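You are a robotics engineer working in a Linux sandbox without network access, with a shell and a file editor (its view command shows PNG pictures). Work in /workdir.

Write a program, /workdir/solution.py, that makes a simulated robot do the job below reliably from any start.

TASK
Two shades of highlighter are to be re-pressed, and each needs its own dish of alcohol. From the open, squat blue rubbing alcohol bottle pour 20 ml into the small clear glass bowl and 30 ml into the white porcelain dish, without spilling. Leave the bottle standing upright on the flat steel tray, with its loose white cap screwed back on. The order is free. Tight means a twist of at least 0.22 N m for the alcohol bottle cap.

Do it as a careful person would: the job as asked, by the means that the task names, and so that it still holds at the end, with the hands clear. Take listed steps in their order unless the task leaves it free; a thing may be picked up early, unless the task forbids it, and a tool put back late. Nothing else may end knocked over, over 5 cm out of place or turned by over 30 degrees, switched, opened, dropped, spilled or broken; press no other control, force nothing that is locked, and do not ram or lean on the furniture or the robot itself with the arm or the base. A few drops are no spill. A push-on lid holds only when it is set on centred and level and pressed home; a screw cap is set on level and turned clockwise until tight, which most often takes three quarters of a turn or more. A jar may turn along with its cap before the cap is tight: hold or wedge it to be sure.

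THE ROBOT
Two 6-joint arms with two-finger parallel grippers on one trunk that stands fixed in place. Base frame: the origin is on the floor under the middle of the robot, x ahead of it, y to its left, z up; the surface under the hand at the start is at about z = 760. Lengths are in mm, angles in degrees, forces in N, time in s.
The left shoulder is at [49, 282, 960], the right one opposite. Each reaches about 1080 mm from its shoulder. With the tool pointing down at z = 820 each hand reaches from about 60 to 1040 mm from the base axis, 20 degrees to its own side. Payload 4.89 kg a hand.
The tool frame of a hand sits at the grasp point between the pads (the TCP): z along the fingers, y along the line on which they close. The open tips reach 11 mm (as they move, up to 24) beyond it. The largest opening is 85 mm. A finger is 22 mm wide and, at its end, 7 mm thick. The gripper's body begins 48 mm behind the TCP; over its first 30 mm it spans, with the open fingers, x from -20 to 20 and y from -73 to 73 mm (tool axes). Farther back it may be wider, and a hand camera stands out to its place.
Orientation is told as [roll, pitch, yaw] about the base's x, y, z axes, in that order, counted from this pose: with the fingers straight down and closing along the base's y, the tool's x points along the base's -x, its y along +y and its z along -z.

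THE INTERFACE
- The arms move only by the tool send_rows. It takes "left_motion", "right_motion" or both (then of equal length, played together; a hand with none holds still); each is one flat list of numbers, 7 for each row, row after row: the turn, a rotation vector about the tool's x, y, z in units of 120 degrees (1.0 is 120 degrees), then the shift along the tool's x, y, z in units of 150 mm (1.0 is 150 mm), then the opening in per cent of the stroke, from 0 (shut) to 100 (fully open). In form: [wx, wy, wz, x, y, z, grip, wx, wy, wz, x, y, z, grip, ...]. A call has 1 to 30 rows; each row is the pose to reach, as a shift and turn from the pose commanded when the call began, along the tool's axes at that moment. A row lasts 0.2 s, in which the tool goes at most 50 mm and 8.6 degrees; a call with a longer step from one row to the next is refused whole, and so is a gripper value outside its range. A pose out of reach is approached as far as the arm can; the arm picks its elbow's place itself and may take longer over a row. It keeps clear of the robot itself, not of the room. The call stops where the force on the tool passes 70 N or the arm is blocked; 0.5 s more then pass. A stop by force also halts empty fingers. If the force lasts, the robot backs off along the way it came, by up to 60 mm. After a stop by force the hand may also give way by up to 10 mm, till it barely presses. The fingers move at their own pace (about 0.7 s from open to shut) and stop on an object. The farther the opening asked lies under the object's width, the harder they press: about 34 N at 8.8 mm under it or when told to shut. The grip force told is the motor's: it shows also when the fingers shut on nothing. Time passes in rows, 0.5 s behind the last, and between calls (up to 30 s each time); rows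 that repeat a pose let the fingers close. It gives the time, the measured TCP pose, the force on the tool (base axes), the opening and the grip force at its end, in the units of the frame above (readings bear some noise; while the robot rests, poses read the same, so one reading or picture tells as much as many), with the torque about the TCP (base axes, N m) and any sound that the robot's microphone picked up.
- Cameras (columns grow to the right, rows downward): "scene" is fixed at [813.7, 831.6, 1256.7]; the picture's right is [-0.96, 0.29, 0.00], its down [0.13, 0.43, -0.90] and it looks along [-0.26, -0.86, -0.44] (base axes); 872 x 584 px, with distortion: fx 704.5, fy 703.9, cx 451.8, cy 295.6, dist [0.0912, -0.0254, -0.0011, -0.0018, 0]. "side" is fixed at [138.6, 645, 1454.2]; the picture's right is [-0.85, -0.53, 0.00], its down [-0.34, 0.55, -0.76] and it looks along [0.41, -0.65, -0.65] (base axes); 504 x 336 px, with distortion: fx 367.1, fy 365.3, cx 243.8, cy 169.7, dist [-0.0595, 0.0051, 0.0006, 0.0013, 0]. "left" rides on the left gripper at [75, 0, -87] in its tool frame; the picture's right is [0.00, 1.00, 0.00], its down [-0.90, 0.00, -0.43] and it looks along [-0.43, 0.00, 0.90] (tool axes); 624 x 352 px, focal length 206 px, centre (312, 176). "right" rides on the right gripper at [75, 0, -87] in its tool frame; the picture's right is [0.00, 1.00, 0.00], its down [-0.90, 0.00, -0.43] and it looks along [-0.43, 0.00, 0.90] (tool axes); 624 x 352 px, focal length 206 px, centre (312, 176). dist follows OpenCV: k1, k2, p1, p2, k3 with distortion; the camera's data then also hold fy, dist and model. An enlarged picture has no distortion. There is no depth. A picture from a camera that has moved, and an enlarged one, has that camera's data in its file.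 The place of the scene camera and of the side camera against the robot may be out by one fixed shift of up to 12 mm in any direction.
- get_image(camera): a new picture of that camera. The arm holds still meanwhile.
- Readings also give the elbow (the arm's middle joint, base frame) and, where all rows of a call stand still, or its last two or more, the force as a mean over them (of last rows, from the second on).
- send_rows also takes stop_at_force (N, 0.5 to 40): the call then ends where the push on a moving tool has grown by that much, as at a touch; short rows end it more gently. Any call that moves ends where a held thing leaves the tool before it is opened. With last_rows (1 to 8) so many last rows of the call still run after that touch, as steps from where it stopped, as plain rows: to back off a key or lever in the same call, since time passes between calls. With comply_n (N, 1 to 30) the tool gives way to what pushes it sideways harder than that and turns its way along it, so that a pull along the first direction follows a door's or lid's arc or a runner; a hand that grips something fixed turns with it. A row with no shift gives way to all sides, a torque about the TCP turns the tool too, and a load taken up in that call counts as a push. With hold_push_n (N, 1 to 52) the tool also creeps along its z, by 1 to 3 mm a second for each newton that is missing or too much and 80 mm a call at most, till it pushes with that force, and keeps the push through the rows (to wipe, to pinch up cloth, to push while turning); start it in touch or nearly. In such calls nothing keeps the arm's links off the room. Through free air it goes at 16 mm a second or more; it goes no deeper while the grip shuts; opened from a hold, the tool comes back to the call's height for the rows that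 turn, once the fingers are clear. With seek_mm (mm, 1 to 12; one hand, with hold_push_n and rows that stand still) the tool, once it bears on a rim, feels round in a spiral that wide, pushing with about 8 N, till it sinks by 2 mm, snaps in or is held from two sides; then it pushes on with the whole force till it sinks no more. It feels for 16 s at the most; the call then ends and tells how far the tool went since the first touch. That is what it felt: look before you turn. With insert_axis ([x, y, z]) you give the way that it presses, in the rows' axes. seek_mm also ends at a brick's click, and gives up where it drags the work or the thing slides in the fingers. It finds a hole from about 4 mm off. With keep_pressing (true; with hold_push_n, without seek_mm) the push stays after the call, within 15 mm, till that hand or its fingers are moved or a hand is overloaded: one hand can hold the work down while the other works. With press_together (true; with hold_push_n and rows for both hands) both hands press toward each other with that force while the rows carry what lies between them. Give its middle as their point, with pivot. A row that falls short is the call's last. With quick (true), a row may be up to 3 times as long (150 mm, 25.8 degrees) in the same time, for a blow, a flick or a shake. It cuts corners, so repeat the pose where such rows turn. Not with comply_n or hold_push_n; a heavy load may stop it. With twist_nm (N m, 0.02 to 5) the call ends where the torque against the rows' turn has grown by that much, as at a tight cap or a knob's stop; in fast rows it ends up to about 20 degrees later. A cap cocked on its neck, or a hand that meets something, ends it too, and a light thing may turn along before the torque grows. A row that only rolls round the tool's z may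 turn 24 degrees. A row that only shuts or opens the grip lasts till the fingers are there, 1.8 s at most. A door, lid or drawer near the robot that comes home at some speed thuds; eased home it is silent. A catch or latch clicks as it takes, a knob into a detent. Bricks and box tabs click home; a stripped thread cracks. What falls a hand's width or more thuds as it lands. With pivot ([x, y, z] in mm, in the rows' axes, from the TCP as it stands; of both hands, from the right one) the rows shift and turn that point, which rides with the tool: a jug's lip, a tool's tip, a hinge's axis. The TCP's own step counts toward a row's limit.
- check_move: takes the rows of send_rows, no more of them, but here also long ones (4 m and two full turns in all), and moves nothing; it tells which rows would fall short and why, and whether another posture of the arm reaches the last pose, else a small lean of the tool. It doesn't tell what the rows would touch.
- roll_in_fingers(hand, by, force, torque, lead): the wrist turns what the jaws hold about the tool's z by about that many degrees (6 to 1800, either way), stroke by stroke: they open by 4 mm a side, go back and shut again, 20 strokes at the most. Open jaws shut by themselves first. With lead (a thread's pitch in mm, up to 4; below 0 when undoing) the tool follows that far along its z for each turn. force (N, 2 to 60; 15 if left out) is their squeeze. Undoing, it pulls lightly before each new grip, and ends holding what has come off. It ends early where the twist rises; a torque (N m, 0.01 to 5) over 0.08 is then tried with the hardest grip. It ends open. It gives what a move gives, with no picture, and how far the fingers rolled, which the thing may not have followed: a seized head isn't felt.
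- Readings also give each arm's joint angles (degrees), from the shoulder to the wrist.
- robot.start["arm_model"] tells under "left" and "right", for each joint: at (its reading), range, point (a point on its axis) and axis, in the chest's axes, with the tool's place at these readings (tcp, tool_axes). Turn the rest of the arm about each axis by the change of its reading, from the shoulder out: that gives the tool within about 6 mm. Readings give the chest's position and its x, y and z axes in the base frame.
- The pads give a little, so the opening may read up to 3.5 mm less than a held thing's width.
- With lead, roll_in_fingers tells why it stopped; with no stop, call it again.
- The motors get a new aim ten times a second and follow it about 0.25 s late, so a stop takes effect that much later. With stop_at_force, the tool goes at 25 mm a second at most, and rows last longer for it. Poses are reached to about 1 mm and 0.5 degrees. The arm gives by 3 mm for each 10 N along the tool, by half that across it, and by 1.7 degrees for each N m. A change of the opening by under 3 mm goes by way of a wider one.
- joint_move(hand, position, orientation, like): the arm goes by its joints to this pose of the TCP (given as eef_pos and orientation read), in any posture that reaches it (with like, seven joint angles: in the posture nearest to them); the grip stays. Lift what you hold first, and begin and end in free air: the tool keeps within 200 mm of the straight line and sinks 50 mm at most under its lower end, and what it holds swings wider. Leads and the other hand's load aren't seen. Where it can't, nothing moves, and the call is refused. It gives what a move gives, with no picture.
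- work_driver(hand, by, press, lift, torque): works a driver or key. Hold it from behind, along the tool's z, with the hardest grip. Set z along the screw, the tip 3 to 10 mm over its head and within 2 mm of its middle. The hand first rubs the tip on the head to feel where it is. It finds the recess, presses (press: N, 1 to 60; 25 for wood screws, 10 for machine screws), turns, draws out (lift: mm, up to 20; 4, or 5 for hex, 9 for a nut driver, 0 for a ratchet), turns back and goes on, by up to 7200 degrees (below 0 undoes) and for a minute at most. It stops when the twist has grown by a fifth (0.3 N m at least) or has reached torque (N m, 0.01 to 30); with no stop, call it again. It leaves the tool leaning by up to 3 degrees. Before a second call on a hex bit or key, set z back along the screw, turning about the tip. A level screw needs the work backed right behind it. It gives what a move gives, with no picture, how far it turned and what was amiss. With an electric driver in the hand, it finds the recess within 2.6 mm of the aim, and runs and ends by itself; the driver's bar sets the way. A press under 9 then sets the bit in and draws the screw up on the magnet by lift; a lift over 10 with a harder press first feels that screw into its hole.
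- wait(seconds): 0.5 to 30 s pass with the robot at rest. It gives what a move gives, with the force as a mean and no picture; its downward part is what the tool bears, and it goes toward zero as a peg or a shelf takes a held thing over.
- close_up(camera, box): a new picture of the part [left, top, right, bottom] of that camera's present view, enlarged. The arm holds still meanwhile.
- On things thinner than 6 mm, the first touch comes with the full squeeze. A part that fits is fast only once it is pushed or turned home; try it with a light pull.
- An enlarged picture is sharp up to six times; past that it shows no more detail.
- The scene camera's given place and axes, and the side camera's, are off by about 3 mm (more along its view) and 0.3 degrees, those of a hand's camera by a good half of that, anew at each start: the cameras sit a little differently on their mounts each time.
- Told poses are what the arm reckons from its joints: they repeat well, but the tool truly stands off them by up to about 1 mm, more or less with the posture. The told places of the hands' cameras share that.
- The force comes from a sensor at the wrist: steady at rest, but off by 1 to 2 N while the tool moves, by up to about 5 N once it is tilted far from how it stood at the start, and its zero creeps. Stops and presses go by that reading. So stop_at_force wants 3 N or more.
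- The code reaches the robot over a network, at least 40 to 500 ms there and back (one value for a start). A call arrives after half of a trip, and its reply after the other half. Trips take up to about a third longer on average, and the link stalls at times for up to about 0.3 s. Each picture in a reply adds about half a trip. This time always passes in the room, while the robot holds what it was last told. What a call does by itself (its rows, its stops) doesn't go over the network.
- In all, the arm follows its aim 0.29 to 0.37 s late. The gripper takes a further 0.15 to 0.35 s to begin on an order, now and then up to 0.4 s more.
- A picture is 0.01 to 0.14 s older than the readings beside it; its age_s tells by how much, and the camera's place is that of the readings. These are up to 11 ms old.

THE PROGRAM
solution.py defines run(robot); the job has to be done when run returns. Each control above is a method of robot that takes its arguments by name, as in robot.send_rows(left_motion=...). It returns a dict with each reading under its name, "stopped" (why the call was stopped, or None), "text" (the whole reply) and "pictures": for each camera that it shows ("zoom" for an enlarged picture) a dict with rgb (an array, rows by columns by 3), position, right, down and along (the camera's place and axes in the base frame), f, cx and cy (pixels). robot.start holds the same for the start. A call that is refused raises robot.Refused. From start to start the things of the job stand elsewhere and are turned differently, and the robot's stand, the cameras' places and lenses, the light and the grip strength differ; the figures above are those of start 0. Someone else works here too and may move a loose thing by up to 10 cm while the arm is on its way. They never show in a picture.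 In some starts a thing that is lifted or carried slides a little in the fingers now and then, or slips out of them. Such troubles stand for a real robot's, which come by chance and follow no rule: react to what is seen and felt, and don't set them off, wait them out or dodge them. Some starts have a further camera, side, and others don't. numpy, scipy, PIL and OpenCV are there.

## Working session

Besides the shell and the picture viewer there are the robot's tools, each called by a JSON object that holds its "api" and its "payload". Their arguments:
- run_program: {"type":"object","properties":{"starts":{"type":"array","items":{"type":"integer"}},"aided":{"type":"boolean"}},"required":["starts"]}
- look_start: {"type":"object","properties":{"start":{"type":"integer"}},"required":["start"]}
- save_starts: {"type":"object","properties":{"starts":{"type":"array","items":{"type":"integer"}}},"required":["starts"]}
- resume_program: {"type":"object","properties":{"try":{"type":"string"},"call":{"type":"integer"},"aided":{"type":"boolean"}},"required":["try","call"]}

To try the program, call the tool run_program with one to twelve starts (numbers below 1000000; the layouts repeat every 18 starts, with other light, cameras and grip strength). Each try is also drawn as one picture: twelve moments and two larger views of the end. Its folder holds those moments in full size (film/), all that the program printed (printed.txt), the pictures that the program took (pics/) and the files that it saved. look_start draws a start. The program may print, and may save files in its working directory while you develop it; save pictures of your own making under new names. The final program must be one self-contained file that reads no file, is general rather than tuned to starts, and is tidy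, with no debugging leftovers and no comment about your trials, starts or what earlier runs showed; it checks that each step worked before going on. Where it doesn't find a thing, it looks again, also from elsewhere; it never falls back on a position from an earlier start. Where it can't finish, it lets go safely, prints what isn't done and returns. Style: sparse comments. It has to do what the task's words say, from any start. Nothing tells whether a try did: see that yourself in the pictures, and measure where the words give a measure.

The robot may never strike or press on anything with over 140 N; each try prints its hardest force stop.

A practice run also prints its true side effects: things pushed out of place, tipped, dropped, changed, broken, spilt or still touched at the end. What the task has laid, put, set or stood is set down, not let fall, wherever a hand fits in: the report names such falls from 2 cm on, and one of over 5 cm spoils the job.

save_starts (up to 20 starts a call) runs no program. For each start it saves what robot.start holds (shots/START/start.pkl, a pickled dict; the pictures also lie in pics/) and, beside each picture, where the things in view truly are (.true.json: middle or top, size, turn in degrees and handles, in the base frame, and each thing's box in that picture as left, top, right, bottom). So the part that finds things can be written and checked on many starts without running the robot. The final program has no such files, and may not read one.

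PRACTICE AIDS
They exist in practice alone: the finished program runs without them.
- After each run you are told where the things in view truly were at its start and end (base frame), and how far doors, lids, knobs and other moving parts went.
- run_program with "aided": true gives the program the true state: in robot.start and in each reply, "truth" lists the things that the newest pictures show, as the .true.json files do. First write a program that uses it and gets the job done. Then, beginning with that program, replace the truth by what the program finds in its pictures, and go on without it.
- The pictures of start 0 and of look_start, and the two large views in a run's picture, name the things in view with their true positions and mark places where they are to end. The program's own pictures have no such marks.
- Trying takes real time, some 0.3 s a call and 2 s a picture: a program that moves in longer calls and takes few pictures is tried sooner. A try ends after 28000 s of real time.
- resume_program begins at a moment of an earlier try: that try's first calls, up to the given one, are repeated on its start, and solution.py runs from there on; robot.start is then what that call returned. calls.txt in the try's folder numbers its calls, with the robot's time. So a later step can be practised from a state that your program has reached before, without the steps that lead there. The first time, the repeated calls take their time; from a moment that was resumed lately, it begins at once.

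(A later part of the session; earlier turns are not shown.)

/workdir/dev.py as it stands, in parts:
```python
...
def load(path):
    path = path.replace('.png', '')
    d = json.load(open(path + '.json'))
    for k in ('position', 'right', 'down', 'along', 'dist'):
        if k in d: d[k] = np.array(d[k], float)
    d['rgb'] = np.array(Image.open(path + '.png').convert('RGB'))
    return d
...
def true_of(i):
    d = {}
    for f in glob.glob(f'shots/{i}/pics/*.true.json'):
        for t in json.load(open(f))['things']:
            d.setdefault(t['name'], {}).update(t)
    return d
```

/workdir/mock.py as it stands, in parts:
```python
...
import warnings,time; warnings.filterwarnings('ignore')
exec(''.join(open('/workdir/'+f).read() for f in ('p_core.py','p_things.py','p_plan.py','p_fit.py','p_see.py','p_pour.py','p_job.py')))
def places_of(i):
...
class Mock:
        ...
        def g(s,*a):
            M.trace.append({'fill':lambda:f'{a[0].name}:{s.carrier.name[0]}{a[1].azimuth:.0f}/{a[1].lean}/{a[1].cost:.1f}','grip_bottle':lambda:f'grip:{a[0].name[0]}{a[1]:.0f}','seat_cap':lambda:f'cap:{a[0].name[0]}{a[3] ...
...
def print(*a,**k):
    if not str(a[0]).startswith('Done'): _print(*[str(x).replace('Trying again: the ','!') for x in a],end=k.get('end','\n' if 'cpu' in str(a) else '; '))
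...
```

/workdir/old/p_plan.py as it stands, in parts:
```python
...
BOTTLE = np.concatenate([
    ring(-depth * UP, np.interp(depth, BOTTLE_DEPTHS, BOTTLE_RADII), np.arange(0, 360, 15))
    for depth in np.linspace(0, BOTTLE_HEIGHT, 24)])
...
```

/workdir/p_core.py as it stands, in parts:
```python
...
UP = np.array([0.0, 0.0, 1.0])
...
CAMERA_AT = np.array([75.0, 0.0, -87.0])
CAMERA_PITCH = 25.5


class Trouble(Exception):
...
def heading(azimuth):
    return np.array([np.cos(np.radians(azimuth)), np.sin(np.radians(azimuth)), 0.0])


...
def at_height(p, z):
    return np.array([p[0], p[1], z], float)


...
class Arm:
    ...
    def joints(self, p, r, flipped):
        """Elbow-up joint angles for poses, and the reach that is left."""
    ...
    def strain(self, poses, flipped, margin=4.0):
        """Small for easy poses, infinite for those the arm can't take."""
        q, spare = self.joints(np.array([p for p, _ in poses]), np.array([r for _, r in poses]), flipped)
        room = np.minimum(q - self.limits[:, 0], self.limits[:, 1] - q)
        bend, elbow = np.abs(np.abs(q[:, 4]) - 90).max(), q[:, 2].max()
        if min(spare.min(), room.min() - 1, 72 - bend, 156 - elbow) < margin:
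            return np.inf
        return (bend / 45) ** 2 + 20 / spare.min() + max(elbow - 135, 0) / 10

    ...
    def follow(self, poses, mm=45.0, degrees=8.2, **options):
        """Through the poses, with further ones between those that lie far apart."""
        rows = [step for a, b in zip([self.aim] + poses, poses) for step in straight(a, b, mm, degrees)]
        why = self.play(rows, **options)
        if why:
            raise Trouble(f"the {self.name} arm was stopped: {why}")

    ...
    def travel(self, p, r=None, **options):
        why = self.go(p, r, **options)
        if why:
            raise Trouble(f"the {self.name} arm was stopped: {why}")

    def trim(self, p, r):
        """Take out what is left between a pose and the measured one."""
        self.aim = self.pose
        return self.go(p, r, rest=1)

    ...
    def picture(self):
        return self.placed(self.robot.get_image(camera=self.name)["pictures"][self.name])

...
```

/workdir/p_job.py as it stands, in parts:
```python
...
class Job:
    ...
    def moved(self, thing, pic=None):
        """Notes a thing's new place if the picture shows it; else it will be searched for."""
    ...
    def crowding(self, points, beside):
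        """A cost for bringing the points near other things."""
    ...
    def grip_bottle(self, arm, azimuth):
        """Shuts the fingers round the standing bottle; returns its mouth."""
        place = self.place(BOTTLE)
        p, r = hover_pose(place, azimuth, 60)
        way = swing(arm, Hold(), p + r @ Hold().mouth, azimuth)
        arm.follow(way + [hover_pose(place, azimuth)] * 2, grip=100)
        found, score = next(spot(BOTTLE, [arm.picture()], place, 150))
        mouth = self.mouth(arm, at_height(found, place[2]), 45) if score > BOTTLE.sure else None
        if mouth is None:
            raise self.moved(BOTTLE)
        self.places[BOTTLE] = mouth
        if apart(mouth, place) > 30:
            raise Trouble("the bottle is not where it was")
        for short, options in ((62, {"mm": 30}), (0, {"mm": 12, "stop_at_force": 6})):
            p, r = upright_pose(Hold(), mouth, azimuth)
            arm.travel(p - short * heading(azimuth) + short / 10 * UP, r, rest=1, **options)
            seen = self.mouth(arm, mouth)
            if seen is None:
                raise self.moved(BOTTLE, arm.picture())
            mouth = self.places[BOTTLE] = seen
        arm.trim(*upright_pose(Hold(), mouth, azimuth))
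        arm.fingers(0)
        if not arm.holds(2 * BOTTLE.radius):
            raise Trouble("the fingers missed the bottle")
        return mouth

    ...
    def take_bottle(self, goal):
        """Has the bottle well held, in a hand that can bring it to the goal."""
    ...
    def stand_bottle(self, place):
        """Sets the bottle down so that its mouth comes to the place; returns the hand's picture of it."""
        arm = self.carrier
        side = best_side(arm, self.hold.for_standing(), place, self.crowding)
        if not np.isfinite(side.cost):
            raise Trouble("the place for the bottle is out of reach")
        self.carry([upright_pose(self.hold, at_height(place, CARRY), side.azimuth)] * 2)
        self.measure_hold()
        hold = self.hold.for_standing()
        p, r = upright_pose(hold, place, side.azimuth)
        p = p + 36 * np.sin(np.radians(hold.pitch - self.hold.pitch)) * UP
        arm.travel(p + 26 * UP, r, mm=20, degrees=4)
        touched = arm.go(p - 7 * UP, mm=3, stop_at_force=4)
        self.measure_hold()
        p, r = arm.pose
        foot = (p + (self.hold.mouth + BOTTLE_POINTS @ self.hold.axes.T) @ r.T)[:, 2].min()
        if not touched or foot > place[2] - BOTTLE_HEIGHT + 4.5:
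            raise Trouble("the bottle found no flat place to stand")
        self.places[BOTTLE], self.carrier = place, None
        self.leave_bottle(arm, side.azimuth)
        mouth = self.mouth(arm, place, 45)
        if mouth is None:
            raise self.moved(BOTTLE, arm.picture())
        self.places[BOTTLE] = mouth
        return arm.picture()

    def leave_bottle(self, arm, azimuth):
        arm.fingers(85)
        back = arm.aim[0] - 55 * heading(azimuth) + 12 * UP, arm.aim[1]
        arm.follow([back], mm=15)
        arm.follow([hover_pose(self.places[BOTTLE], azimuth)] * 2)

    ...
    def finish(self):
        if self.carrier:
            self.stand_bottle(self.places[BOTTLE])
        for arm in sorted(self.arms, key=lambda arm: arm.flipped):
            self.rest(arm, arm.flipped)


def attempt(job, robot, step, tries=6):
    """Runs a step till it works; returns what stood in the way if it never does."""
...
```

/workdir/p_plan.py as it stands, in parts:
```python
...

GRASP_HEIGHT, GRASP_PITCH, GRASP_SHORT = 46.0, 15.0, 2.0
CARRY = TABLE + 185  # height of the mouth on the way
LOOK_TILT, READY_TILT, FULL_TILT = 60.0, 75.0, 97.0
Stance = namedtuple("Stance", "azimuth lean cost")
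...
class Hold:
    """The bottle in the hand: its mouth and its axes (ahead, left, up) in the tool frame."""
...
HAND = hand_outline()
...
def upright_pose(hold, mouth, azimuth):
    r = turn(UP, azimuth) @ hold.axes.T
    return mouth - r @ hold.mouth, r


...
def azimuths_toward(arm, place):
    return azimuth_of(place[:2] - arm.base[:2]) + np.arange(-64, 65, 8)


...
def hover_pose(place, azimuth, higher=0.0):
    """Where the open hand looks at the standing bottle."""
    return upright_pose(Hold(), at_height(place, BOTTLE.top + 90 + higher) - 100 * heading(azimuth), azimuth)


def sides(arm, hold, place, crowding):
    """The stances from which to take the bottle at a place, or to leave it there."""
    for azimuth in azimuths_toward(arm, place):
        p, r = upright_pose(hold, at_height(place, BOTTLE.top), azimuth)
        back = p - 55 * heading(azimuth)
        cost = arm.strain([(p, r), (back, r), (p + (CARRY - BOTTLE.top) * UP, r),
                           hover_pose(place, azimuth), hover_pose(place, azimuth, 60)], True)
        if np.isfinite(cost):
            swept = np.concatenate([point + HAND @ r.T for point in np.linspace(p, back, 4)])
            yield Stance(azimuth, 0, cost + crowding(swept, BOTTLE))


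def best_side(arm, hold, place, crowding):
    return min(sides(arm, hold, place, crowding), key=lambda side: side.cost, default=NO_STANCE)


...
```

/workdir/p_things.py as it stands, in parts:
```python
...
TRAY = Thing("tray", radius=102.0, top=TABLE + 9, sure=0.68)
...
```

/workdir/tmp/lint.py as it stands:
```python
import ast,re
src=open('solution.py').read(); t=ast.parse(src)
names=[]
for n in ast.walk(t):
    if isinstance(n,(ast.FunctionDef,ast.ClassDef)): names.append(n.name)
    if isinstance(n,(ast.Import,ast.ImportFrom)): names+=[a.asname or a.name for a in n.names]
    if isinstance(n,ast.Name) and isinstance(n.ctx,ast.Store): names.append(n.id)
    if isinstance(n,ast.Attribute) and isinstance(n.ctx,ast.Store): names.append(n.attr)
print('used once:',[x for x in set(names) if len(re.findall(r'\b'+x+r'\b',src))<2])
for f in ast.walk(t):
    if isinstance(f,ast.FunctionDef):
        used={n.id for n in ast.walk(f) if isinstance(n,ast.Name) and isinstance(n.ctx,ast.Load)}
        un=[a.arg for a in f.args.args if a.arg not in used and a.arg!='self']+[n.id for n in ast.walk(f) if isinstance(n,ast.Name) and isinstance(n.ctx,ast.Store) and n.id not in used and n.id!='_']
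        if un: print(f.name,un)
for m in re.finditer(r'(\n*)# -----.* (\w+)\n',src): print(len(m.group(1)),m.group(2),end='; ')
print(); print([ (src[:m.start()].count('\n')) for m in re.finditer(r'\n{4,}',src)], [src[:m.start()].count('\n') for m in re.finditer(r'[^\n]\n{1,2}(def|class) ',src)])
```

```bash
cd /workdir && python3 mock.py 2>&1 | cut -c1-230 > tmp/mock_before.txt; cat tmp/mock_before.txt; python3 - <<'EOF'
from dev import *
for i in range(18):
    T=true_of(i); g=lambda n: np.array(T[n].get('centre',T[n].get('top')))
    print(i,g('rubbing alcohol bottle')[:2],g('porcelain mixing dish')[:2],g('small glass bowl')[:2],g('drying tray')[:2])
EOF
```

```text
0 grip:l-29 dish:l-17/70/0.1 bowl:l-39/-70/4.2 stand grip:r55 cap:l235 t=248 gap 210@198 hands 12@220 cpu 2 
1 grip:l-12 dish:l-70/-70/1.4 bowl:l-41/-70/4.3 stand grip:r61 cap:l241 t=250 gap 210@199 hands 12@208 cpu 2 
2 grip:l-22 dish:l-76/-70/0.2 bowl:l-41/-70/4.3 stand grip:r65 cap:l245 t=251 gap 210@199 hands 12@203 cpu 1 
3 grip:l-27 dish:l-11/70/0.1 bowl:l-41/-70/4.3 stand grip:r44 cap:l224 t=247 gap 210@197 hands 12@197 cpu 2 
4 grip:l-39 dish:l-18/70/0.1 bowl:l-45/-70/4.2 stand grip:r49 cap:l49 t=249 gap 210@198 hands 12@207 cpu 2 
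5 grip:l-24 dish:l-27/70/0.1 bowl:l13/70/4.1 stand grip:r54 cap:l234 t=249 gap 210@199 hands 12@222 cpu 2 
6 grip:l-21 dish:l-23/70/0.1 bowl:l-49/-70/4.2 stand grip:r61 cap:l241 t=251 gap 210@200 hands 12@223 cpu 2 
7 grip:r41 dish:r-26/-70/0.7 bowl:r57/70/4.3 stand grip:r67 cap:l247 t=248 gap 210@197 hands 12@202 cpu 2 
8 grip:r15 dish:r14/70/0.1 bowl:r51/70/4.3 stand grip:r38 cap:l38 t=240 gap 210@199 hands 12@212 cpu 2 
9 grip:l-25 dish:l-91/-70/0.6 bowl:l13/70/4.1 stand grip:r24 cap:l24 t=255 gap 180@207 hands 12@217 cpu 2 
10 grip:r18 dish:r15/70/0.1 bowl:r53/70/4.4 stand grip:r58 cap:l238 t=249 gap 210@206 hands 12@207 cpu 2 
11 grip:l-19 dish:l1/70/0.1 bowl:l-38/-70/4.2 stand grip:r50 cap:l230 t=246 gap 210@196 hands 12@200 cpu 1 
12 grip:r37 dish:r-39/-70/0.1 bowl:r48/70/4.9 stand grip:r53 cap:l233 t=245 gap 210@212 hands 12@203 cpu 2 
13 grip:r-24 dish:r-40/-70/0.1 bowl:r52/70/4.2 stand grip:r51 cap:l51 t=239 gap 210@211 hands 12@193 cpu 2 
14 grip:r17 dish:r28/70/0.1 bowl:r32/80/7.8 stand grip:r32 cap:l212 t=236 gap 210@187 hands 12@209 cpu 2 
15 grip:l-31 dish:l-84/-70/0.3 bowl:l-44/-70/4.3 stand grip:r66 cap:l246 t=253 gap 210@201 hands 12@201 cpu 2 
16 grip:l-29 dish:l-69/-70/0.6 bowl:l-41/-70/4.3 stand grip:r65 cap:l245 t=252 gap 210@200 hands 12@200 cpu 2 
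17 grip:r22 dish:r-53/-70/0.7 bowl:r59/70/4.2 stand grip:r62 cap:l242 t=249 gap 210@198 hands 12@220 cpu 2 
0 [410. -42.] [ 470. -202.] [895. 199.] [571. 307.]
1 [538.  73.] [ 648. -382.] [945. 150.] [498. 381.]
2 [557.  29.] [ 617. -284.] [945. 149.] [597. 420.]
3 [646.   4.] [ 547. -187.] [945. 149.] [562. 228.]
4 [416. -97.] [ 496. -265.] [895. 100.] [452. 194.]
5 [348.  -1.] [ 343. -251.] [795.  49.] [417. 263.]
6 [371.   0.] [ 369. -179.] [845.  49.] [477. 343.]
7 [536. 125.] [ 490. -247.] [845.  99.] [415. 410.]
8 [591. -99.] [ 628. -443.] [895.   0.] [516.  59.]
9 [ 508. -282.] [ 440. -473.] [795.  49.] [352.   8.]
10 [570. -76.] [ 719. -437.] [895.  49.] [549. 376.]
11 [548.  75.] [651. -53.] [945. 199.] [606. 242.]
12 [570.  95.] [ 598. -409.] [895.  99.] [452. 294.]
13 [ 455. -306.] [ 586. -421.] [845.   0.] [399. 151.]
14 [ 667. -140.] [ 636. -302.] [995.   0.] [629.  58.]
15 [653. -63.] [ 520. -391.] [945.  99.] [594. 419.]
16 [606.  11.] [ 647. -357.] [945. 149.] [606. 435.]
17 [360. -12.] [ 523. -459.] [795.  99.] [490. 387.]
```

```bash
cd /workdir && cp p_core.py old/p_core_018.py && cp p_plan.py old/p_plan_018.py && cp p_job.py old/p_job_018.py && python3 - <<'EOF'
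s=open('p_core.py').read()
old='''        q, spare = self.joints(np.array([p for p, _ in poses]), np.array([r for _, r in poses]), flipped)
        room = np.minimum(q - self.limits[:, 0], self.limits[:, 1] - q)
        bend, elbow = np.abs(np.abs(q[:, 4]) - 90).max(), q[:, 2].max()
        if min(spare.min(), room.min() - 1, 72 - bend, 156 - elbow) < margin:
'''
new='''        p, r = (np.array(part) for part in zip(*poses))
        q, spare = self.joints(p, r, flipped)
        room = np.minimum(q - self.limits[:, 0], self.limits[:, 1] - q)
        bend, elbow = np.abs(np.abs(q[:, 4]) - 90).max(), q[:, 2].max()
        off_beam = ((p - self.hand * r[..., 2])[:, ::2] - CROSS_BEAM).max(1)
        if min(spare.min(), room.min() - 1, 72 - bend, 156 - elbow, off_beam.min()) < margin:
'''
assert old in s
s=s.replace(old,new)
s=s.replace("CAMERA_PITCH = 25.5\n","CAMERA_PITCH = 25.5\nCROSS_BEAM = (98.0, 905.0)  # a wrist has to stay ahead of this x or above this z\n")
open('p_core.py','w').write(s)
s=open('p_plan.py').read()
s=s.replace("back = p - 55 * heading(azimuth)","back = p - APPROACH * heading(azimuth)")
s=s.replace("GRASP_HEIGHT, GRASP_PITCH, GRASP_SHORT = 46.0, 15.0, 2.0\n","GRASP_HEIGHT, GRASP_PITCH, GRASP_SHORT, APPROACH = 46.0, 15.0, 2.0, 62.0\n")
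open('p_plan.py','w').write(s)
s=open('p_job.py').read()
s=s.replace('((62, {"mm": 30}),','((APPROACH, {"mm": 30}),')
open('p_job.py','w').write(s)
EOF
python3 mock.py 2>&1 | cut -c1-230 > tmp/mock_after.txt; diff <(cut -d' ' -f1-8 tmp/mock_before.txt) <(cut -d' ' -f1-8 tmp/mock_after.txt)
cat > tmp/feas.py <<'EOF'
import sys; sys.path.insert(0,'/workdir')
from dev import *
exec(''.join(open('/workdir/'+f).read() for f in ('p_core.py','p_things.py','p_plan.py','p_fit.py','p_see.py','p_pour.py','p_job.py')))
class R: start=pickle.load(open('/workdir/shots/0/start.pkl','rb'))
arms=[Arm(R,'left'),Arm(R,'right')]
for beam in ((-999,0),(98.,905.)):
    CROSS_BEAM=beam; print(beam)
    print('    ',*[f'{y:9d}' for y in range(-400,401,100)])
    for x in (250,270,290,310,330,350,380):
        row=[]
        for y in range(-400,401,100):
            b=[best_side(a,Hold(),np.array([x,y,863.]),lambda *a:0) for a in arms]
            row.append('/'.join(f'{s.azimuth:4.0f}' if np.isfinite(s.cost) else '   -' for s in b))
        print(x,*row)
EOF
python3 tmp/feas.py
```

```text
6,7c6,7
< 5 grip:l-24 dish:l-27/70/0.1 bowl:l13/70/4.1 stand grip:r54 cap:l234 t=249
< 6 grip:l-21 dish:l-23/70/0.1 bowl:l-49/-70/4.2 stand grip:r61 cap:l241 t=251
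---
> 5 grip:l-40 dish:l-27/70/0.1 bowl:l13/70/4.1 stand grip:r54 cap:l234 t=249
> 6 grip:l-29 dish:l-23/70/0.1 bowl:l-49/-70/4.2 stand grip:r61 cap:l241 t=251
10c10
< 9 grip:l-25 dish:l-91/-70/0.6 bowl:l13/70/4.1 stand grip:r24 cap:l24 t=255
---
> 9 grip:l-25 dish:l-91/-70/0.6 bowl:l13/70/4.1 stand grip:r40 cap:l40 t=253
18c18
< 17 grip:r22 dish:r-53/-70/0.7 bowl:r59/70/4.2 stand grip:r62 cap:l242 t=249
---
> 17 grip:r38 dish:r-53/-70/0.7 bowl:r59/70/4.2 stand grip:r62 cap:l242 t=249
(-999, 0)
          -400      -300      -200      -100         0       100       200       300       400
250  -69/   -  -67/   -  -65/   -  -46/  19  -26/  26  -19/  46    -/  65    -/  67    -/  69
270  -68/   -  -66/   -  -63/   -  -44/  17  -23/  23  -17/  44    -/  63    -/  66    -/  68
290  -66/   -  -64/   -  -62/   -  -42/  14  -29/  29  -14/  42    -/  62    -/  64    -/  66
310  -65/   -  -63/   -  -60/   -  -40/  12  -27/  27  -12/  40    -/  60    -/  63    -/  65
330  -64/   -  -61/   -  -58/  -1  -39/  10  -25/  25  -10/  39    1/  58    -/  61    -/  64
350  -63/   -  -60/   -  -57/  -3  -37/   8  -23/  23   -8/  37    3/  57    -/  60    -/  63
380  -61/   -  -58/ -19  -55/  -5  -42/   5  -21/  21   -5/  42    5/  55   19/  58    -/  61
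(98.0, 905.0)
          -400      -300      -200      -100         0       100       200       300       400
250  -69/   -  -67/   -  -65/   -  -62/   -    -/   -    -/  62    -/  65    -/  67    -/  69
270  -68/   -  -66/   -  -63/   -  -60/   -    -/   -    -/  60    -/  63    -/  66    -/  68
290  -66/   -  -64/   -  -62/   -  -58/   -    -/   -    -/  58    -/  62    -/  64    -/  66
310  -65/   -  -63/   -  -60/   -  -48/   -    -/   -    -/  48    -/  60    -/  63    -/  65
330  -64/   -  -61/   -  -58/   -  -47/   -    -/   -    -/  47    -/  58    -/  61    -/  64
350  -63/   -  -60/   -  -57/   -  -37/   -  -39/  39    -/  37    -/  57    -/  60    -/  63
380  -61/   -  -58/   -  -55/   -  -42/   -  -29/  29    -/  42    -/  55    -/  58    -/  61
```

```bash
cd /workdir && python3 - <<'EOF'
s=open('p_plan.py').read()
s=s.replace("GRASP_HEIGHT, GRASP_PITCH, GRASP_SHORT, APPROACH = 46.0, 15.0, 2.0, 62.0\n","GRASP_HEIGHT, GRASP_PITCH, GRASP_SHORT = 46.0, 15.0, 2.0\n")
old=s[s.index("def sides("):s.index("def best_side(")]
new='''def short_of(arm, grasp, azimuth):
    """Where the open hand stands before the bottle, raised if the wrist would meet the cross-beam."""
    p, r = grasp[0] - 62 * heading(azimuth) + 6 * UP, grasp[1]
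    behind, below = np.add(CROSS_BEAM, 5) - (p - arm.hand * r[:, 2])[::2]
    return p + (max(below, 0) if behind > 0 else 0) * UP, r


def sides(arm, hold, place, crowding):
    """The stances from which to take the bottle at a place, or to leave it there."""
    for azimuth in azimuths_toward(arm, place):
        p, r = upright_pose(hold, at_height(place, BOTTLE.top), azimuth)
        back, _ = short_of(arm, (p, r), azimuth)
        cost = arm.strain([(p, r), (back, r), (p + (CARRY - BOTTLE.top) * UP, r),
                           hover_pose(place, azimuth), hover_pose(place, azimuth, 60)], True)
        if np.isfinite(cost):
            swept = np.concatenate([point + HAND @ r.T for point in np.linspace(p, back, 4)])
            yield Stance(azimuth, 0, cost + 3 * (back[2] > p[2] + 10) + crowding(swept, BOTTLE))


'''
s=s.replace(old,new)
open('p_plan.py','w').write(s)
s=open('p_job.py').read()
old='''        for short, options in ((APPROACH, {"mm": 30}), (0, {"mm": 12, "stop_at_force": 6})):
            p, r = upright_pose(Hold(), mouth, azimuth)
            arm.travel(p - short * heading(azimuth) + short / 10 * UP, r, rest=1, **options)
'''
new='''        for last in (False, True):
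            grasp = upright_pose(Hold(), mouth, azimuth)
            if last:
                arm.travel(*grasp, rest=1, mm=12, stop_at_force=6)
            else:
                arm.travel(*short_of(arm, grasp, azimuth), rest=1, mm=30)
'''
assert old in s
s=s.replace(old,new)
old='''        back = arm.aim[0] - 55 * heading(azimuth) + 12 * UP, arm.aim[1]
        arm.follow([back], mm=15)
'''
new='''        arm.follow([short_of(arm, (arm.aim[0] + 6 * UP, arm.aim[1]), azimuth)], mm=15)
'''
assert old in s
s=s.replace(old,new)
open('p_job.py','w').write(s)
EOF
python3 mock.py 2>&1 | cut -c1-230 > tmp/mock_after.txt; diff <(cut -d' ' -f1-8 tmp/mock_before.txt) <(cut -d' ' -f1-8 tmp/mock_after.txt); grep -c '{' tmp/mock_after.txt; python3 tmp/feas.py | tail -9; sed -n '/def grip_bottle/,/return mouth/p' p_job.py
```

```text
2c2
< 1 grip:l-12 dish:l-70/-70/1.4 bowl:l-41/-70/4.3 stand grip:r61 cap:l241 t=250
---
> 1 grip:l-12 dish:l-70/-70/1.4 bowl:l-41/-70/4.3 stand grip:r61 cap:l241 t=251
6,8c6,8
< 5 grip:l-24 dish:l-27/70/0.1 bowl:l13/70/4.1 stand grip:r54 cap:l234 t=249
< 6 grip:l-21 dish:l-23/70/0.1 bowl:l-49/-70/4.2 stand grip:r61 cap:l241 t=251
< 7 grip:r41 dish:r-26/-70/0.7 bowl:r57/70/4.3 stand grip:r67 cap:l247 t=248
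---
> 5 grip:l-40 dish:l-27/70/0.1 bowl:l13/70/4.1 stand grip:r54 cap:l234 t=249
> 6 grip:l-29 dish:l-23/70/0.1 bowl:l-49/-70/4.2 stand grip:r61 cap:l241 t=251
> 7 grip:r41 dish:r-26/-70/0.7 bowl:r57/70/4.3 stand grip:r67 cap:l247 t=249
10c10
< 9 grip:l-25 dish:l-91/-70/0.6 bowl:l13/70/4.1 stand grip:r24 cap:l24 t=255
---
> 9 grip:l-25 dish:l-91/-70/0.6 bowl:l13/70/4.1 stand grip:r40 cap:l40 t=254
15c15
< 14 grip:r17 dish:r28/70/0.1 bowl:r32/80/7.8 stand grip:r32 cap:l212 t=236
---
> 14 grip:r17 dish:r28/70/0.1 bowl:r32/80/7.8 stand grip:r32 cap:l212 t=237
18c18
< 17 grip:r22 dish:r-53/-70/0.7 bowl:r59/70/4.2 stand grip:r62 cap:l242 t=249
---
> 17 grip:r38 dish:r-53/-70/0.7 bowl:r59/70/4.2 stand grip:r62 cap:l242 t=249
0
(98.0, 905.0)
          -400      -300      -200      -100         0       100       200       300       400
250  -69/   -  -67/   -  -65/   -  -62/   -    -/   -    -/  62    -/  65    -/  67    -/  69
270  -68/   -  -66/   -  -63/   -  -60/   -    -/   -    -/  60    -/  63    -/  66    -/  68
290  -66/   -  -64/   -  -62/   -  -58/   -  -37/  37    -/  58    -/  62    -/  64    -/  66
310  -65/   -  -63/   -  -60/   -  -48/   -  -35/  35    -/  48    -/  60    -/  63    -/  65
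330  -64/   -  -61/   -  -58/   -  -47/  18  -25/  25  -18/  47    -/  58    -/  61    -/  64
350  -63/   -  -60/   -  -57/  -3  -37/   8  -39/  39   -8/  37    3/  57    -/  60    -/  63
380  -61/   -  -58/ -19  -55/  -5  -42/   5  -29/  29   -5/  42    5/  55   19/  58    -/  61
    def grip_bottle(self, arm, azimuth):
        """Shuts the fingers round the standing bottle; returns its mouth."""
        place = self.place(BOTTLE)
        p, r = hover_pose(place, azimuth, 60)
        way = swing(arm, Hold(), p + r @ Hold().mouth, azimuth)
        arm.follow(way + [hover_pose(place, azimuth)] * 2, grip=100)
        found, score = next(spot(BOTTLE, [arm.picture()], place, 150))
        mouth = self.mouth(arm, at_height(found, place[2]), 45) if score > BOTTLE.sure else None
        if mouth is None:
            raise self.moved(BOTTLE)
        self.places[BOTTLE] = mouth
        if apart(mouth, place) > 30:
            raise Trouble("the bottle is not where it was")
        for last in (False, True):
            grasp = upright_pose(Hold(), mouth, azimuth)
            if last:
                arm.travel(*grasp, rest=1, mm=12, stop_at_force=6)
            else:
                arm.travel(*short_of(arm, grasp, azimuth), rest=1, mm=30)
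            seen = self.mouth(arm, mouth)
            if seen is None:
                raise self.moved(BOTTLE, arm.picture())
            mouth = self.places[BOTTLE] = seen
        arm.trim(*upright_pose(Hold(), mouth, azimuth))
        arm.fingers(0)
        if not arm.holds(2 * BOTTLE.radius):
            raise Trouble("the fingers missed the bottle")
        return mouth
```

```bash
cd /workdir && python3 - <<'EOF'
s=open('p_job.py').read()
a=s.index("        for last in (False, True):"); b=s.index("        arm.trim(*upright_pose(Hold(), mouth, azimuth))")
s=s[:a]+'''        arm.travel(*short_of(arm, upright_pose(Hold(), mouth, azimuth), azimuth), mm=30, rest=1)
        arm.travel(*upright_pose(Hold(), self.check_bottle(arm), azimuth), mm=12, rest=1, stop_at_force=6)
        mouth = self.check_bottle(arm)
'''+s[b:]
s=s.replace('''    def grip_bottle(self, arm, azimuth):''','''    def check_bottle(self, arm, radius=30.0):
        mouth = self.mouth(arm, self.places[BOTTLE], radius)
        if mouth is None:
            raise self.moved(BOTTLE, arm.picture())
        self.places[BOTTLE] = mouth
        return mouth

    def grip_bottle(self, arm, azimuth):''')
old='''        mouth = self.mouth(arm, place, 45)
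        if mouth is None:
            raise self.moved(BOTTLE, arm.picture())
        self.places[BOTTLE] = mouth
        return arm.picture()
'''
assert old in s
s=s.replace(old,'''        self.check_bottle(arm, 45)
        return arm.picture()
''')
open('p_job.py','w').write(s)
EOF
python3 mock.py 5 9 17 2>&1 | cut -c1-230
cat > e8.py <<'EOF'

def run(robot):
    job = Job(robot)
    targets = [(315, 0), (335, -20), (295, 10)]
    def trip(xy):
        job.ahead = []
        arm = job.take_bottle(TRAY)
        print('took with', arm.name, job.places[BOTTLE].round(), 'pitch', round(job.hold.pitch,1), 'slid', round(job.hold.slid,1))
        p = np.array([*xy, BOTTLE.top], float)
        print('side', best_side(arm, Hold(), p, job.crowding))
        job.stand_bottle(p)
        print('stood', job.places[BOTTLE].round(1))
    for xy in targets + [(348, -1)]:
        print(xy, attempt(job, robot, lambda: trip(xy), 2))
    job.finish()
EOF
./mk.sh p_core.py p_things.py p_plan.py p_fit.py p_see.py p_pour.py p_job.py e8.py
```

```text
5 grip:l-40 dish:l-27/70/0.1 bowl:l13/70/4.1 stand grip:r54 cap:l234 t=249 gap 210@199 hands 12@221 cpu 2 
9 grip:l-25 dish:l-91/-70/0.6 bowl:l13/70/4.1 stand grip:r40 cap:l40 t=254 gap 210@225 hands 12@207 cpu 2 
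17 grip:r38 dish:r-53/-70/0.7 bowl:r59/70/4.2 stand grip:r62 cap:l242 t=249 gap 210@206 hands 12@198 cpu 2 
1333 solution.py
```

{"api": "run_program", "payload": {"starts": [59,53]}}

```text
start 59: the program ran to its end; ended at 238 s after 117 calls; force stops 0; side effects: none; picture: runs/023_start59/film.png
truly, at the start (base frame, mm): rubbing alcohol bottle middle [348.0, -1.0, 811.0], turned -157.0 degrees; small glass bowl middle [795.0, 49.0, 781.0], turned -90.0 degrees; porcelain mixing dish middle [343.0, -251.0, 775.0], turned -111.0 degrees; drying tray top [417.0, 263.0, 761.0], turned -89.0 degrees; face cloth middle [710.0, 385.0, 773.0], its own corners [[573.0, 525.0, 768.0], [577.0, 261.0, 767.0], [843.0, 263.0, 775.0], [840.0, 509.0, 775.0]], 100% lying open; face cloth middle [730.0, 372.0, 768.0], its own corners [[591.0, 503.0, 768.0], [609.0, 242.0, 769.0], [875.0, 256.0, 768.0], [859.0, 502.0, 768.0]], 100% lying open; face cloth middle [717.0, 374.0, 763.0], its own corners [[576.0, 505.0, 763.0], [590.0, 242.0, 763.0], [861.0, 258.0, 763.0], [848.0, 504.0, 763.0]], 100% lying open; pan tamper middle [700.0, -395.0, 789.0], turned -75.0 degrees; makeup spatula middle [685.0, 185.0, 767.0], turned -1.0 degrees; silicone applicator brush middle [692.0, 169.0, 769.0], turned 0.0 degrees; paper towel middle [673.0, -255.0, 761.0], its own corners [[652.0, -177.0, 764.0], [597.0, -283.0, 760.0], [695.0, -333.0, 760.0], [749.0, -227.0, 761.0]], 100% lying open; lipstick cap middle [685.0, 135.0, 775.0], turned 86.0 degrees; lipstick middle [719.0, 132.0, 775.0], turned 86.0 degrees; pigment pot lid middle [778.0, 110.0, 781.0], turned -90.0 degrees; compact lid middle [830.0, -325.0, 771.0], turned to -0.0 degrees (shut 0.0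, open 110.0); compact lid middle [838.0, -415.0, 792.0], turned to 110.0 degrees (shut 0.0, open 110.0)
truly, at the end (base frame, mm): rubbing alcohol bottle middle [349.0, 0.0, 811.0], turned -157.0 degrees; small glass bowl middle [795.0, 49.0, 781.0], turned -90.0 degrees; porcelain mixing dish middle [343.0, -251.0, 775.0], turned -111.0 degrees; drying tray top [417.0, 263.0, 761.0], turned -89.0 degrees; sponge middle [590.0, -650.0, 776.0]
truly, parts that move: compact lid turns from 0 (shut) to 110 (open) degrees: -0 at the start, -0 to -0 on the way, -0 at the end; compact lid turns from 0 (shut) to 110 (open) degrees: 110 at the start, 110 to 110 on the way, 110 at the end; compact lid turns from 0 (shut) to 110 (open) degrees: -0 at the start, -0 to -0 on the way, -0 at the end; palette lid turns from 0 (shut) to 180 (open) degrees: 180 at the start, 180 to 180 on the way, 180 at the end; compact lid turns from 0 (shut) to 110 (open) degrees: -0 at the start, -0 to -0 on the way, -0 at the end; dial turns from 0 (shut) to 355 (open) degrees: 0 at the start, 0 to 0 on the way, 0 at the end
took with right [348.  -1. 863.] pitch 15.1 slid 1.0
side Stance(azimuth=np.float64(26.75228653370835), lean=0, cost=np.float64(4.298669759101651))
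stood [317.7   1.3 863. ]
(315, 0) None
took with right [317.   1. 863.] pitch 15.2 slid 1.2
side Stance(azimuth=np.float64(23.50788978623791), lean=0, cost=np.float64(4.38093406664002))
stood [336.6 -18.5 863. ]
(335, -20) None
took with right [336. -19. 863.] pitch 15.3 slid 2.0
side Stance(azimuth=np.float64(37.35874869586355), lean=0, cost=np.float64(4.531636346000133))
stood [297.3  11.4 863. ]
(295, 10) None
took with right [296.  11. 863.] pitch 15.3 slid 1.7
side Stance(azimuth=np.float64(39.51295023332658), lean=0, cost=np.float64(1.6360974365511842))
stood [3.501e+02 3.000e-01 8.630e+02]
(348, -1) None

start 53: the program ran to its end; ended at 212 s after 134 calls; force stops 0; side effects: none; picture: runs/023_start53/film.png
truly, at the start (base frame, mm): rubbing alcohol bottle middle [360.0, -12.0, 811.0], turned 177.0 degrees; small glass bowl middle [795.0, 99.0, 781.0], turned -90.0 degrees; porcelain mixing dish middle [523.0, -459.0, 775.0], turned -164.0 degrees; drying tray top [490.0, 387.0, 761.0], turned -91.0 degrees; pan tamper middle [700.0, -345.0, 789.0], turned -75.0 degrees; paper towel middle [673.0, -205.0, 761.0], its own corners [[652.0, -127.0, 764.0], [597.0, -233.0, 760.0], [695.0, -283.0, 760.0], [749.0, -177.0, 761.0]], 100% lying open; lipstick cap middle [685.0, 185.0, 775.0], turned 86.0 degrees; silicone applicator brush middle [692.0, 219.0, 769.0], turned 0.0 degrees; makeup spatula middle [686.0, 235.0, 767.0], turned -1.0 degrees; peach highlighter pan middle [642.0, 54.0, 771.0], turned -87.0 degrees; lipstick middle [719.0, 182.0, 775.0], turned 86.0 degrees; copper highlighter pan middle [673.0, 56.0, 771.0], turned -87.0 degrees; ribbed hand towel middle [698.0, 100.0, 763.0], its own corners [[555.0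, 273.0, 763.0], [565.0, -76.0, 763.0], [824.0, -88.0, 763.0], [820.0, 283.0, 763.0]], 100% lying open; drying tray middle [490.0, 387.0, 764.0], turned -91.0 degrees; highlighter palette middle [688.0, 57.0, 770.0], turned -87.0 degrees; compact lid middle [830.0, -275.0, 771.0], turned to -0.0 degrees (shut 0.0, open 110.0)
truly, at the end (base frame, mm): rubbing alcohol bottle middle [349.0, 0.0, 811.0], turned 175.0 degrees; small glass bowl middle [795.0, 99.0, 781.0], turned -90.0 degrees; porcelain mixing dish middle [523.0, -459.0, 775.0], turned -164.0 degrees; drying tray top [490.0, 387.0, 761.0], turned -91.0 degrees; digital scale tare button middle [579.0, 710.0, 779.0], slid to -0.0 (shut 0.0, open 2.0); sponge middle [590.0, -600.0, 776.0]
truly, parts that move: compact lid turns from 0 (shut) to 110 (open) degrees: -0 at the start, -0 to -0 on the way, -0 at the end; compact lid turns from 0 (shut) to 110 (open) degrees: -0 at the start, -0 to -0 on the way, -0 at the end; compact lid turns from 0 (shut) to 110 (open) degrees: 110 at the start, 110 to 110 on the way, 110 at the end; compact lid turns from 0 (shut) to 110 (open) degrees: -0 at the start, -0 to -0 on the way, -0 at the end; palette lid turns from 0 (shut) to 180 (open) degrees: 180 at the start, 180 to 180 on the way, 180 at the end; digital scale tare button slides from 0 (shut) to 2 (open) mm: -0 at the start, -0 to -0 on the way, -0 at the end; dial turns from 0 (shut) to 355 (open) degrees: 0 at the start, 0 to 0 on the way, 0 at the end
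took with right [360. -12. 863.] pitch 14.8 slid 1.5
side Stance(azimuth=np.float64(26.74231899732021), lean=0, cost=np.float64(4.29701935807272))
stood [316.7   1.  863. ]
(315, 0) None
Trying again: the right arm was stopped: stopped in row 6 (right hand): the held thing left the tool; the commanded pose is now the measured one
took with right [314.  -1. 863.] pitch 15.0 slid 0.0
side Stance(azimuth=np.float64(23.498162917873188), lean=0, cost=np.float64(4.379215285823273))
stood [335.9 -19.1 863. ]
(335, -20) None
took with right [336. -20. 863.] pitch 15.0 slid 0.0
side Stance(azimuth=np.float64(37.348488830766826), lean=0, cost=np.float64(4.529772465833224))
stood [295.8  10.7 863. ]
(295, 10) None
took with right [296.  11. 863.] pitch 14.8 slid 1.1
side Stance(azimuth=np.float64(39.503663158738505), lean=0, cost=np.float64(1.6335934250669955))
stood [3.491e+02 3.000e-01 8.630e+02]
(348, -1) None
```

```bash
cd /workdir && ./mk.sh p_core.py p_things.py p_plan.py p_fit.py p_see.py p_pour.py p_job.py && python3 tmp/lint.py; cp solution.py old/final_024.py; for m in bottle dish bowl cap tray; do MOVE=$m python3 mock.py 5 6 9 17 2>&1 | cut -c1-260; done
```

```text
1318 solution.py
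used once: []
3 geometry; 3 arms; 3 pictures; 3 things; 3 planning; 3 seeing; 3 liquid; 3 job; 
[] [24, 71, 223, 438]
5 !bottle is not where it was; grip:l-40 grip:l-17 dish:l-27/70/0.1 bowl:l13/70/4.1 stand grip:r54 cap:l234 t=261 gap 210@210 hands 12@233 cpu 2 
6 !bottle is not where it was; grip:l-29 grip:l-31 dish:l-23/70/0.1 bowl:l-49/-70/4.2 stand grip:r61 cap:l241 t=262 gap 210@211 hands 12@224 cpu 2 
9 !bottle is not where it was; grip:l-25 grip:l-49 dish:l-91/-70/0.6 bowl:l13/70/4.1 stand grip:r40 cap:l40 t=264 gap 210@213 hands 12@231 cpu 2 
17 !bottle is not where it was; grip:r38 grip:r44 dish:r-53/-70/0.7 bowl:r59/70/4.2 stand grip:r62 cap:l242 t=260 gap 210@218 hands 12@209 cpu 2 
5 !dish is not where it was; grip:l-40 dish:l-27/70/0.1 bowl:l13/70/4.1 stand grip:r54 cap:l234 t=262 gap 206@64 hands 12@234 cpu 2 
6 !dish is not where it was; grip:l-29 dish:l-23/70/0.1 bowl:l-49/-70/4.2 stand grip:r61 cap:l241 t=263 gap 210@212 hands 12@235 cpu 2 
9 !dish is not where it was; grip:l-25 dish:l-66/-90/4.7 bowl:l13/70/4.1 stand grip:r40 cap:l40 t=266 gap 210@237 hands 12@219 cpu 2 
17 !dish is not where it was; grip:r38 dish:r-61/-70/0.7 bowl:r59/70/4.2 stand grip:r62 cap:l242 t=262 gap 210@219 hands 12@210 cpu 2 
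5 grip:l-40 dish:l-27/70/0.1 bowl:l8/70/4.1 stand grip:r54 cap:l234 t=294 gap 210@244 hands 12@266 cpu 2 
6 grip:l-29 dish:l-23/70/0.1 bowl:l-47/-70/4.2 stand grip:r61 cap:l241 t=295 gap 210@245 hands 12@249 cpu 2 
9 grip:l-25 dish:l-91/-70/0.6 bowl:l-55/-70/4.2 stand grip:r40 cap:l40 t=301 gap 210@250 hands 12@272 cpu 2 
17 grip:r38 dish:r-53/-70/0.7 bowl:r-5/-70/4.1 stand grip:r54 cap:l234 t=287 gap 210@238 hands 12@244 cpu 2 
5 !cap is not where it was; grip:l-40 dish:l-27/70/0.1 bowl:l13/70/4.1 stand grip:r54 cap:l234 t=270 gap 210@223 hands 12@242 cpu 2 
6 !cap is not where it was; grip:l-29 dish:l-23/70/0.1 bowl:l-49/-70/4.2 stand grip:r61 cap:l241 t=274 gap 210@223 hands 12@227 cpu 2 
9 !cap is not where it was; grip:l-25 dish:l-91/-70/0.6 bowl:l13/70/4.1 stand grip:r40 cap:l40 t=275 gap 210@237 hands 12@246 cpu 2 
17 !cap is not where it was; grip:r38 dish:r-53/-70/0.7 bowl:r59/70/4.2 stand grip:r62 cap:l242 t=270 gap 210@218 hands 12@227 cpu 2 
5 grip:r39 dish:r-9/60/3.9 bowl:r57/70/4.2 stand grip:r56 cap:l56 t=243 gap 210@195 hands 12@201 cpu 2 
6 grip:l-29 dish:l-23/70/0.1 bowl:l-49/-70/4.2 stand grip:r59 cap:l239 t=251 gap 210@200 hands 12@200 cpu 2 
9 grip:l-25 dish:l-91/-70/0.6 bowl:l13/70/4.1 stand grip:l-32 cap:r-32 t=242 gap 210@191 hands 12@191 cpu 2 
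17 grip:r38 dish:r-53/-70/0.7 bowl:r59/70/4.2 stand grip:r58 cap:l238 t=247 gap 210@203 hands 12@196 cpu 2 
```

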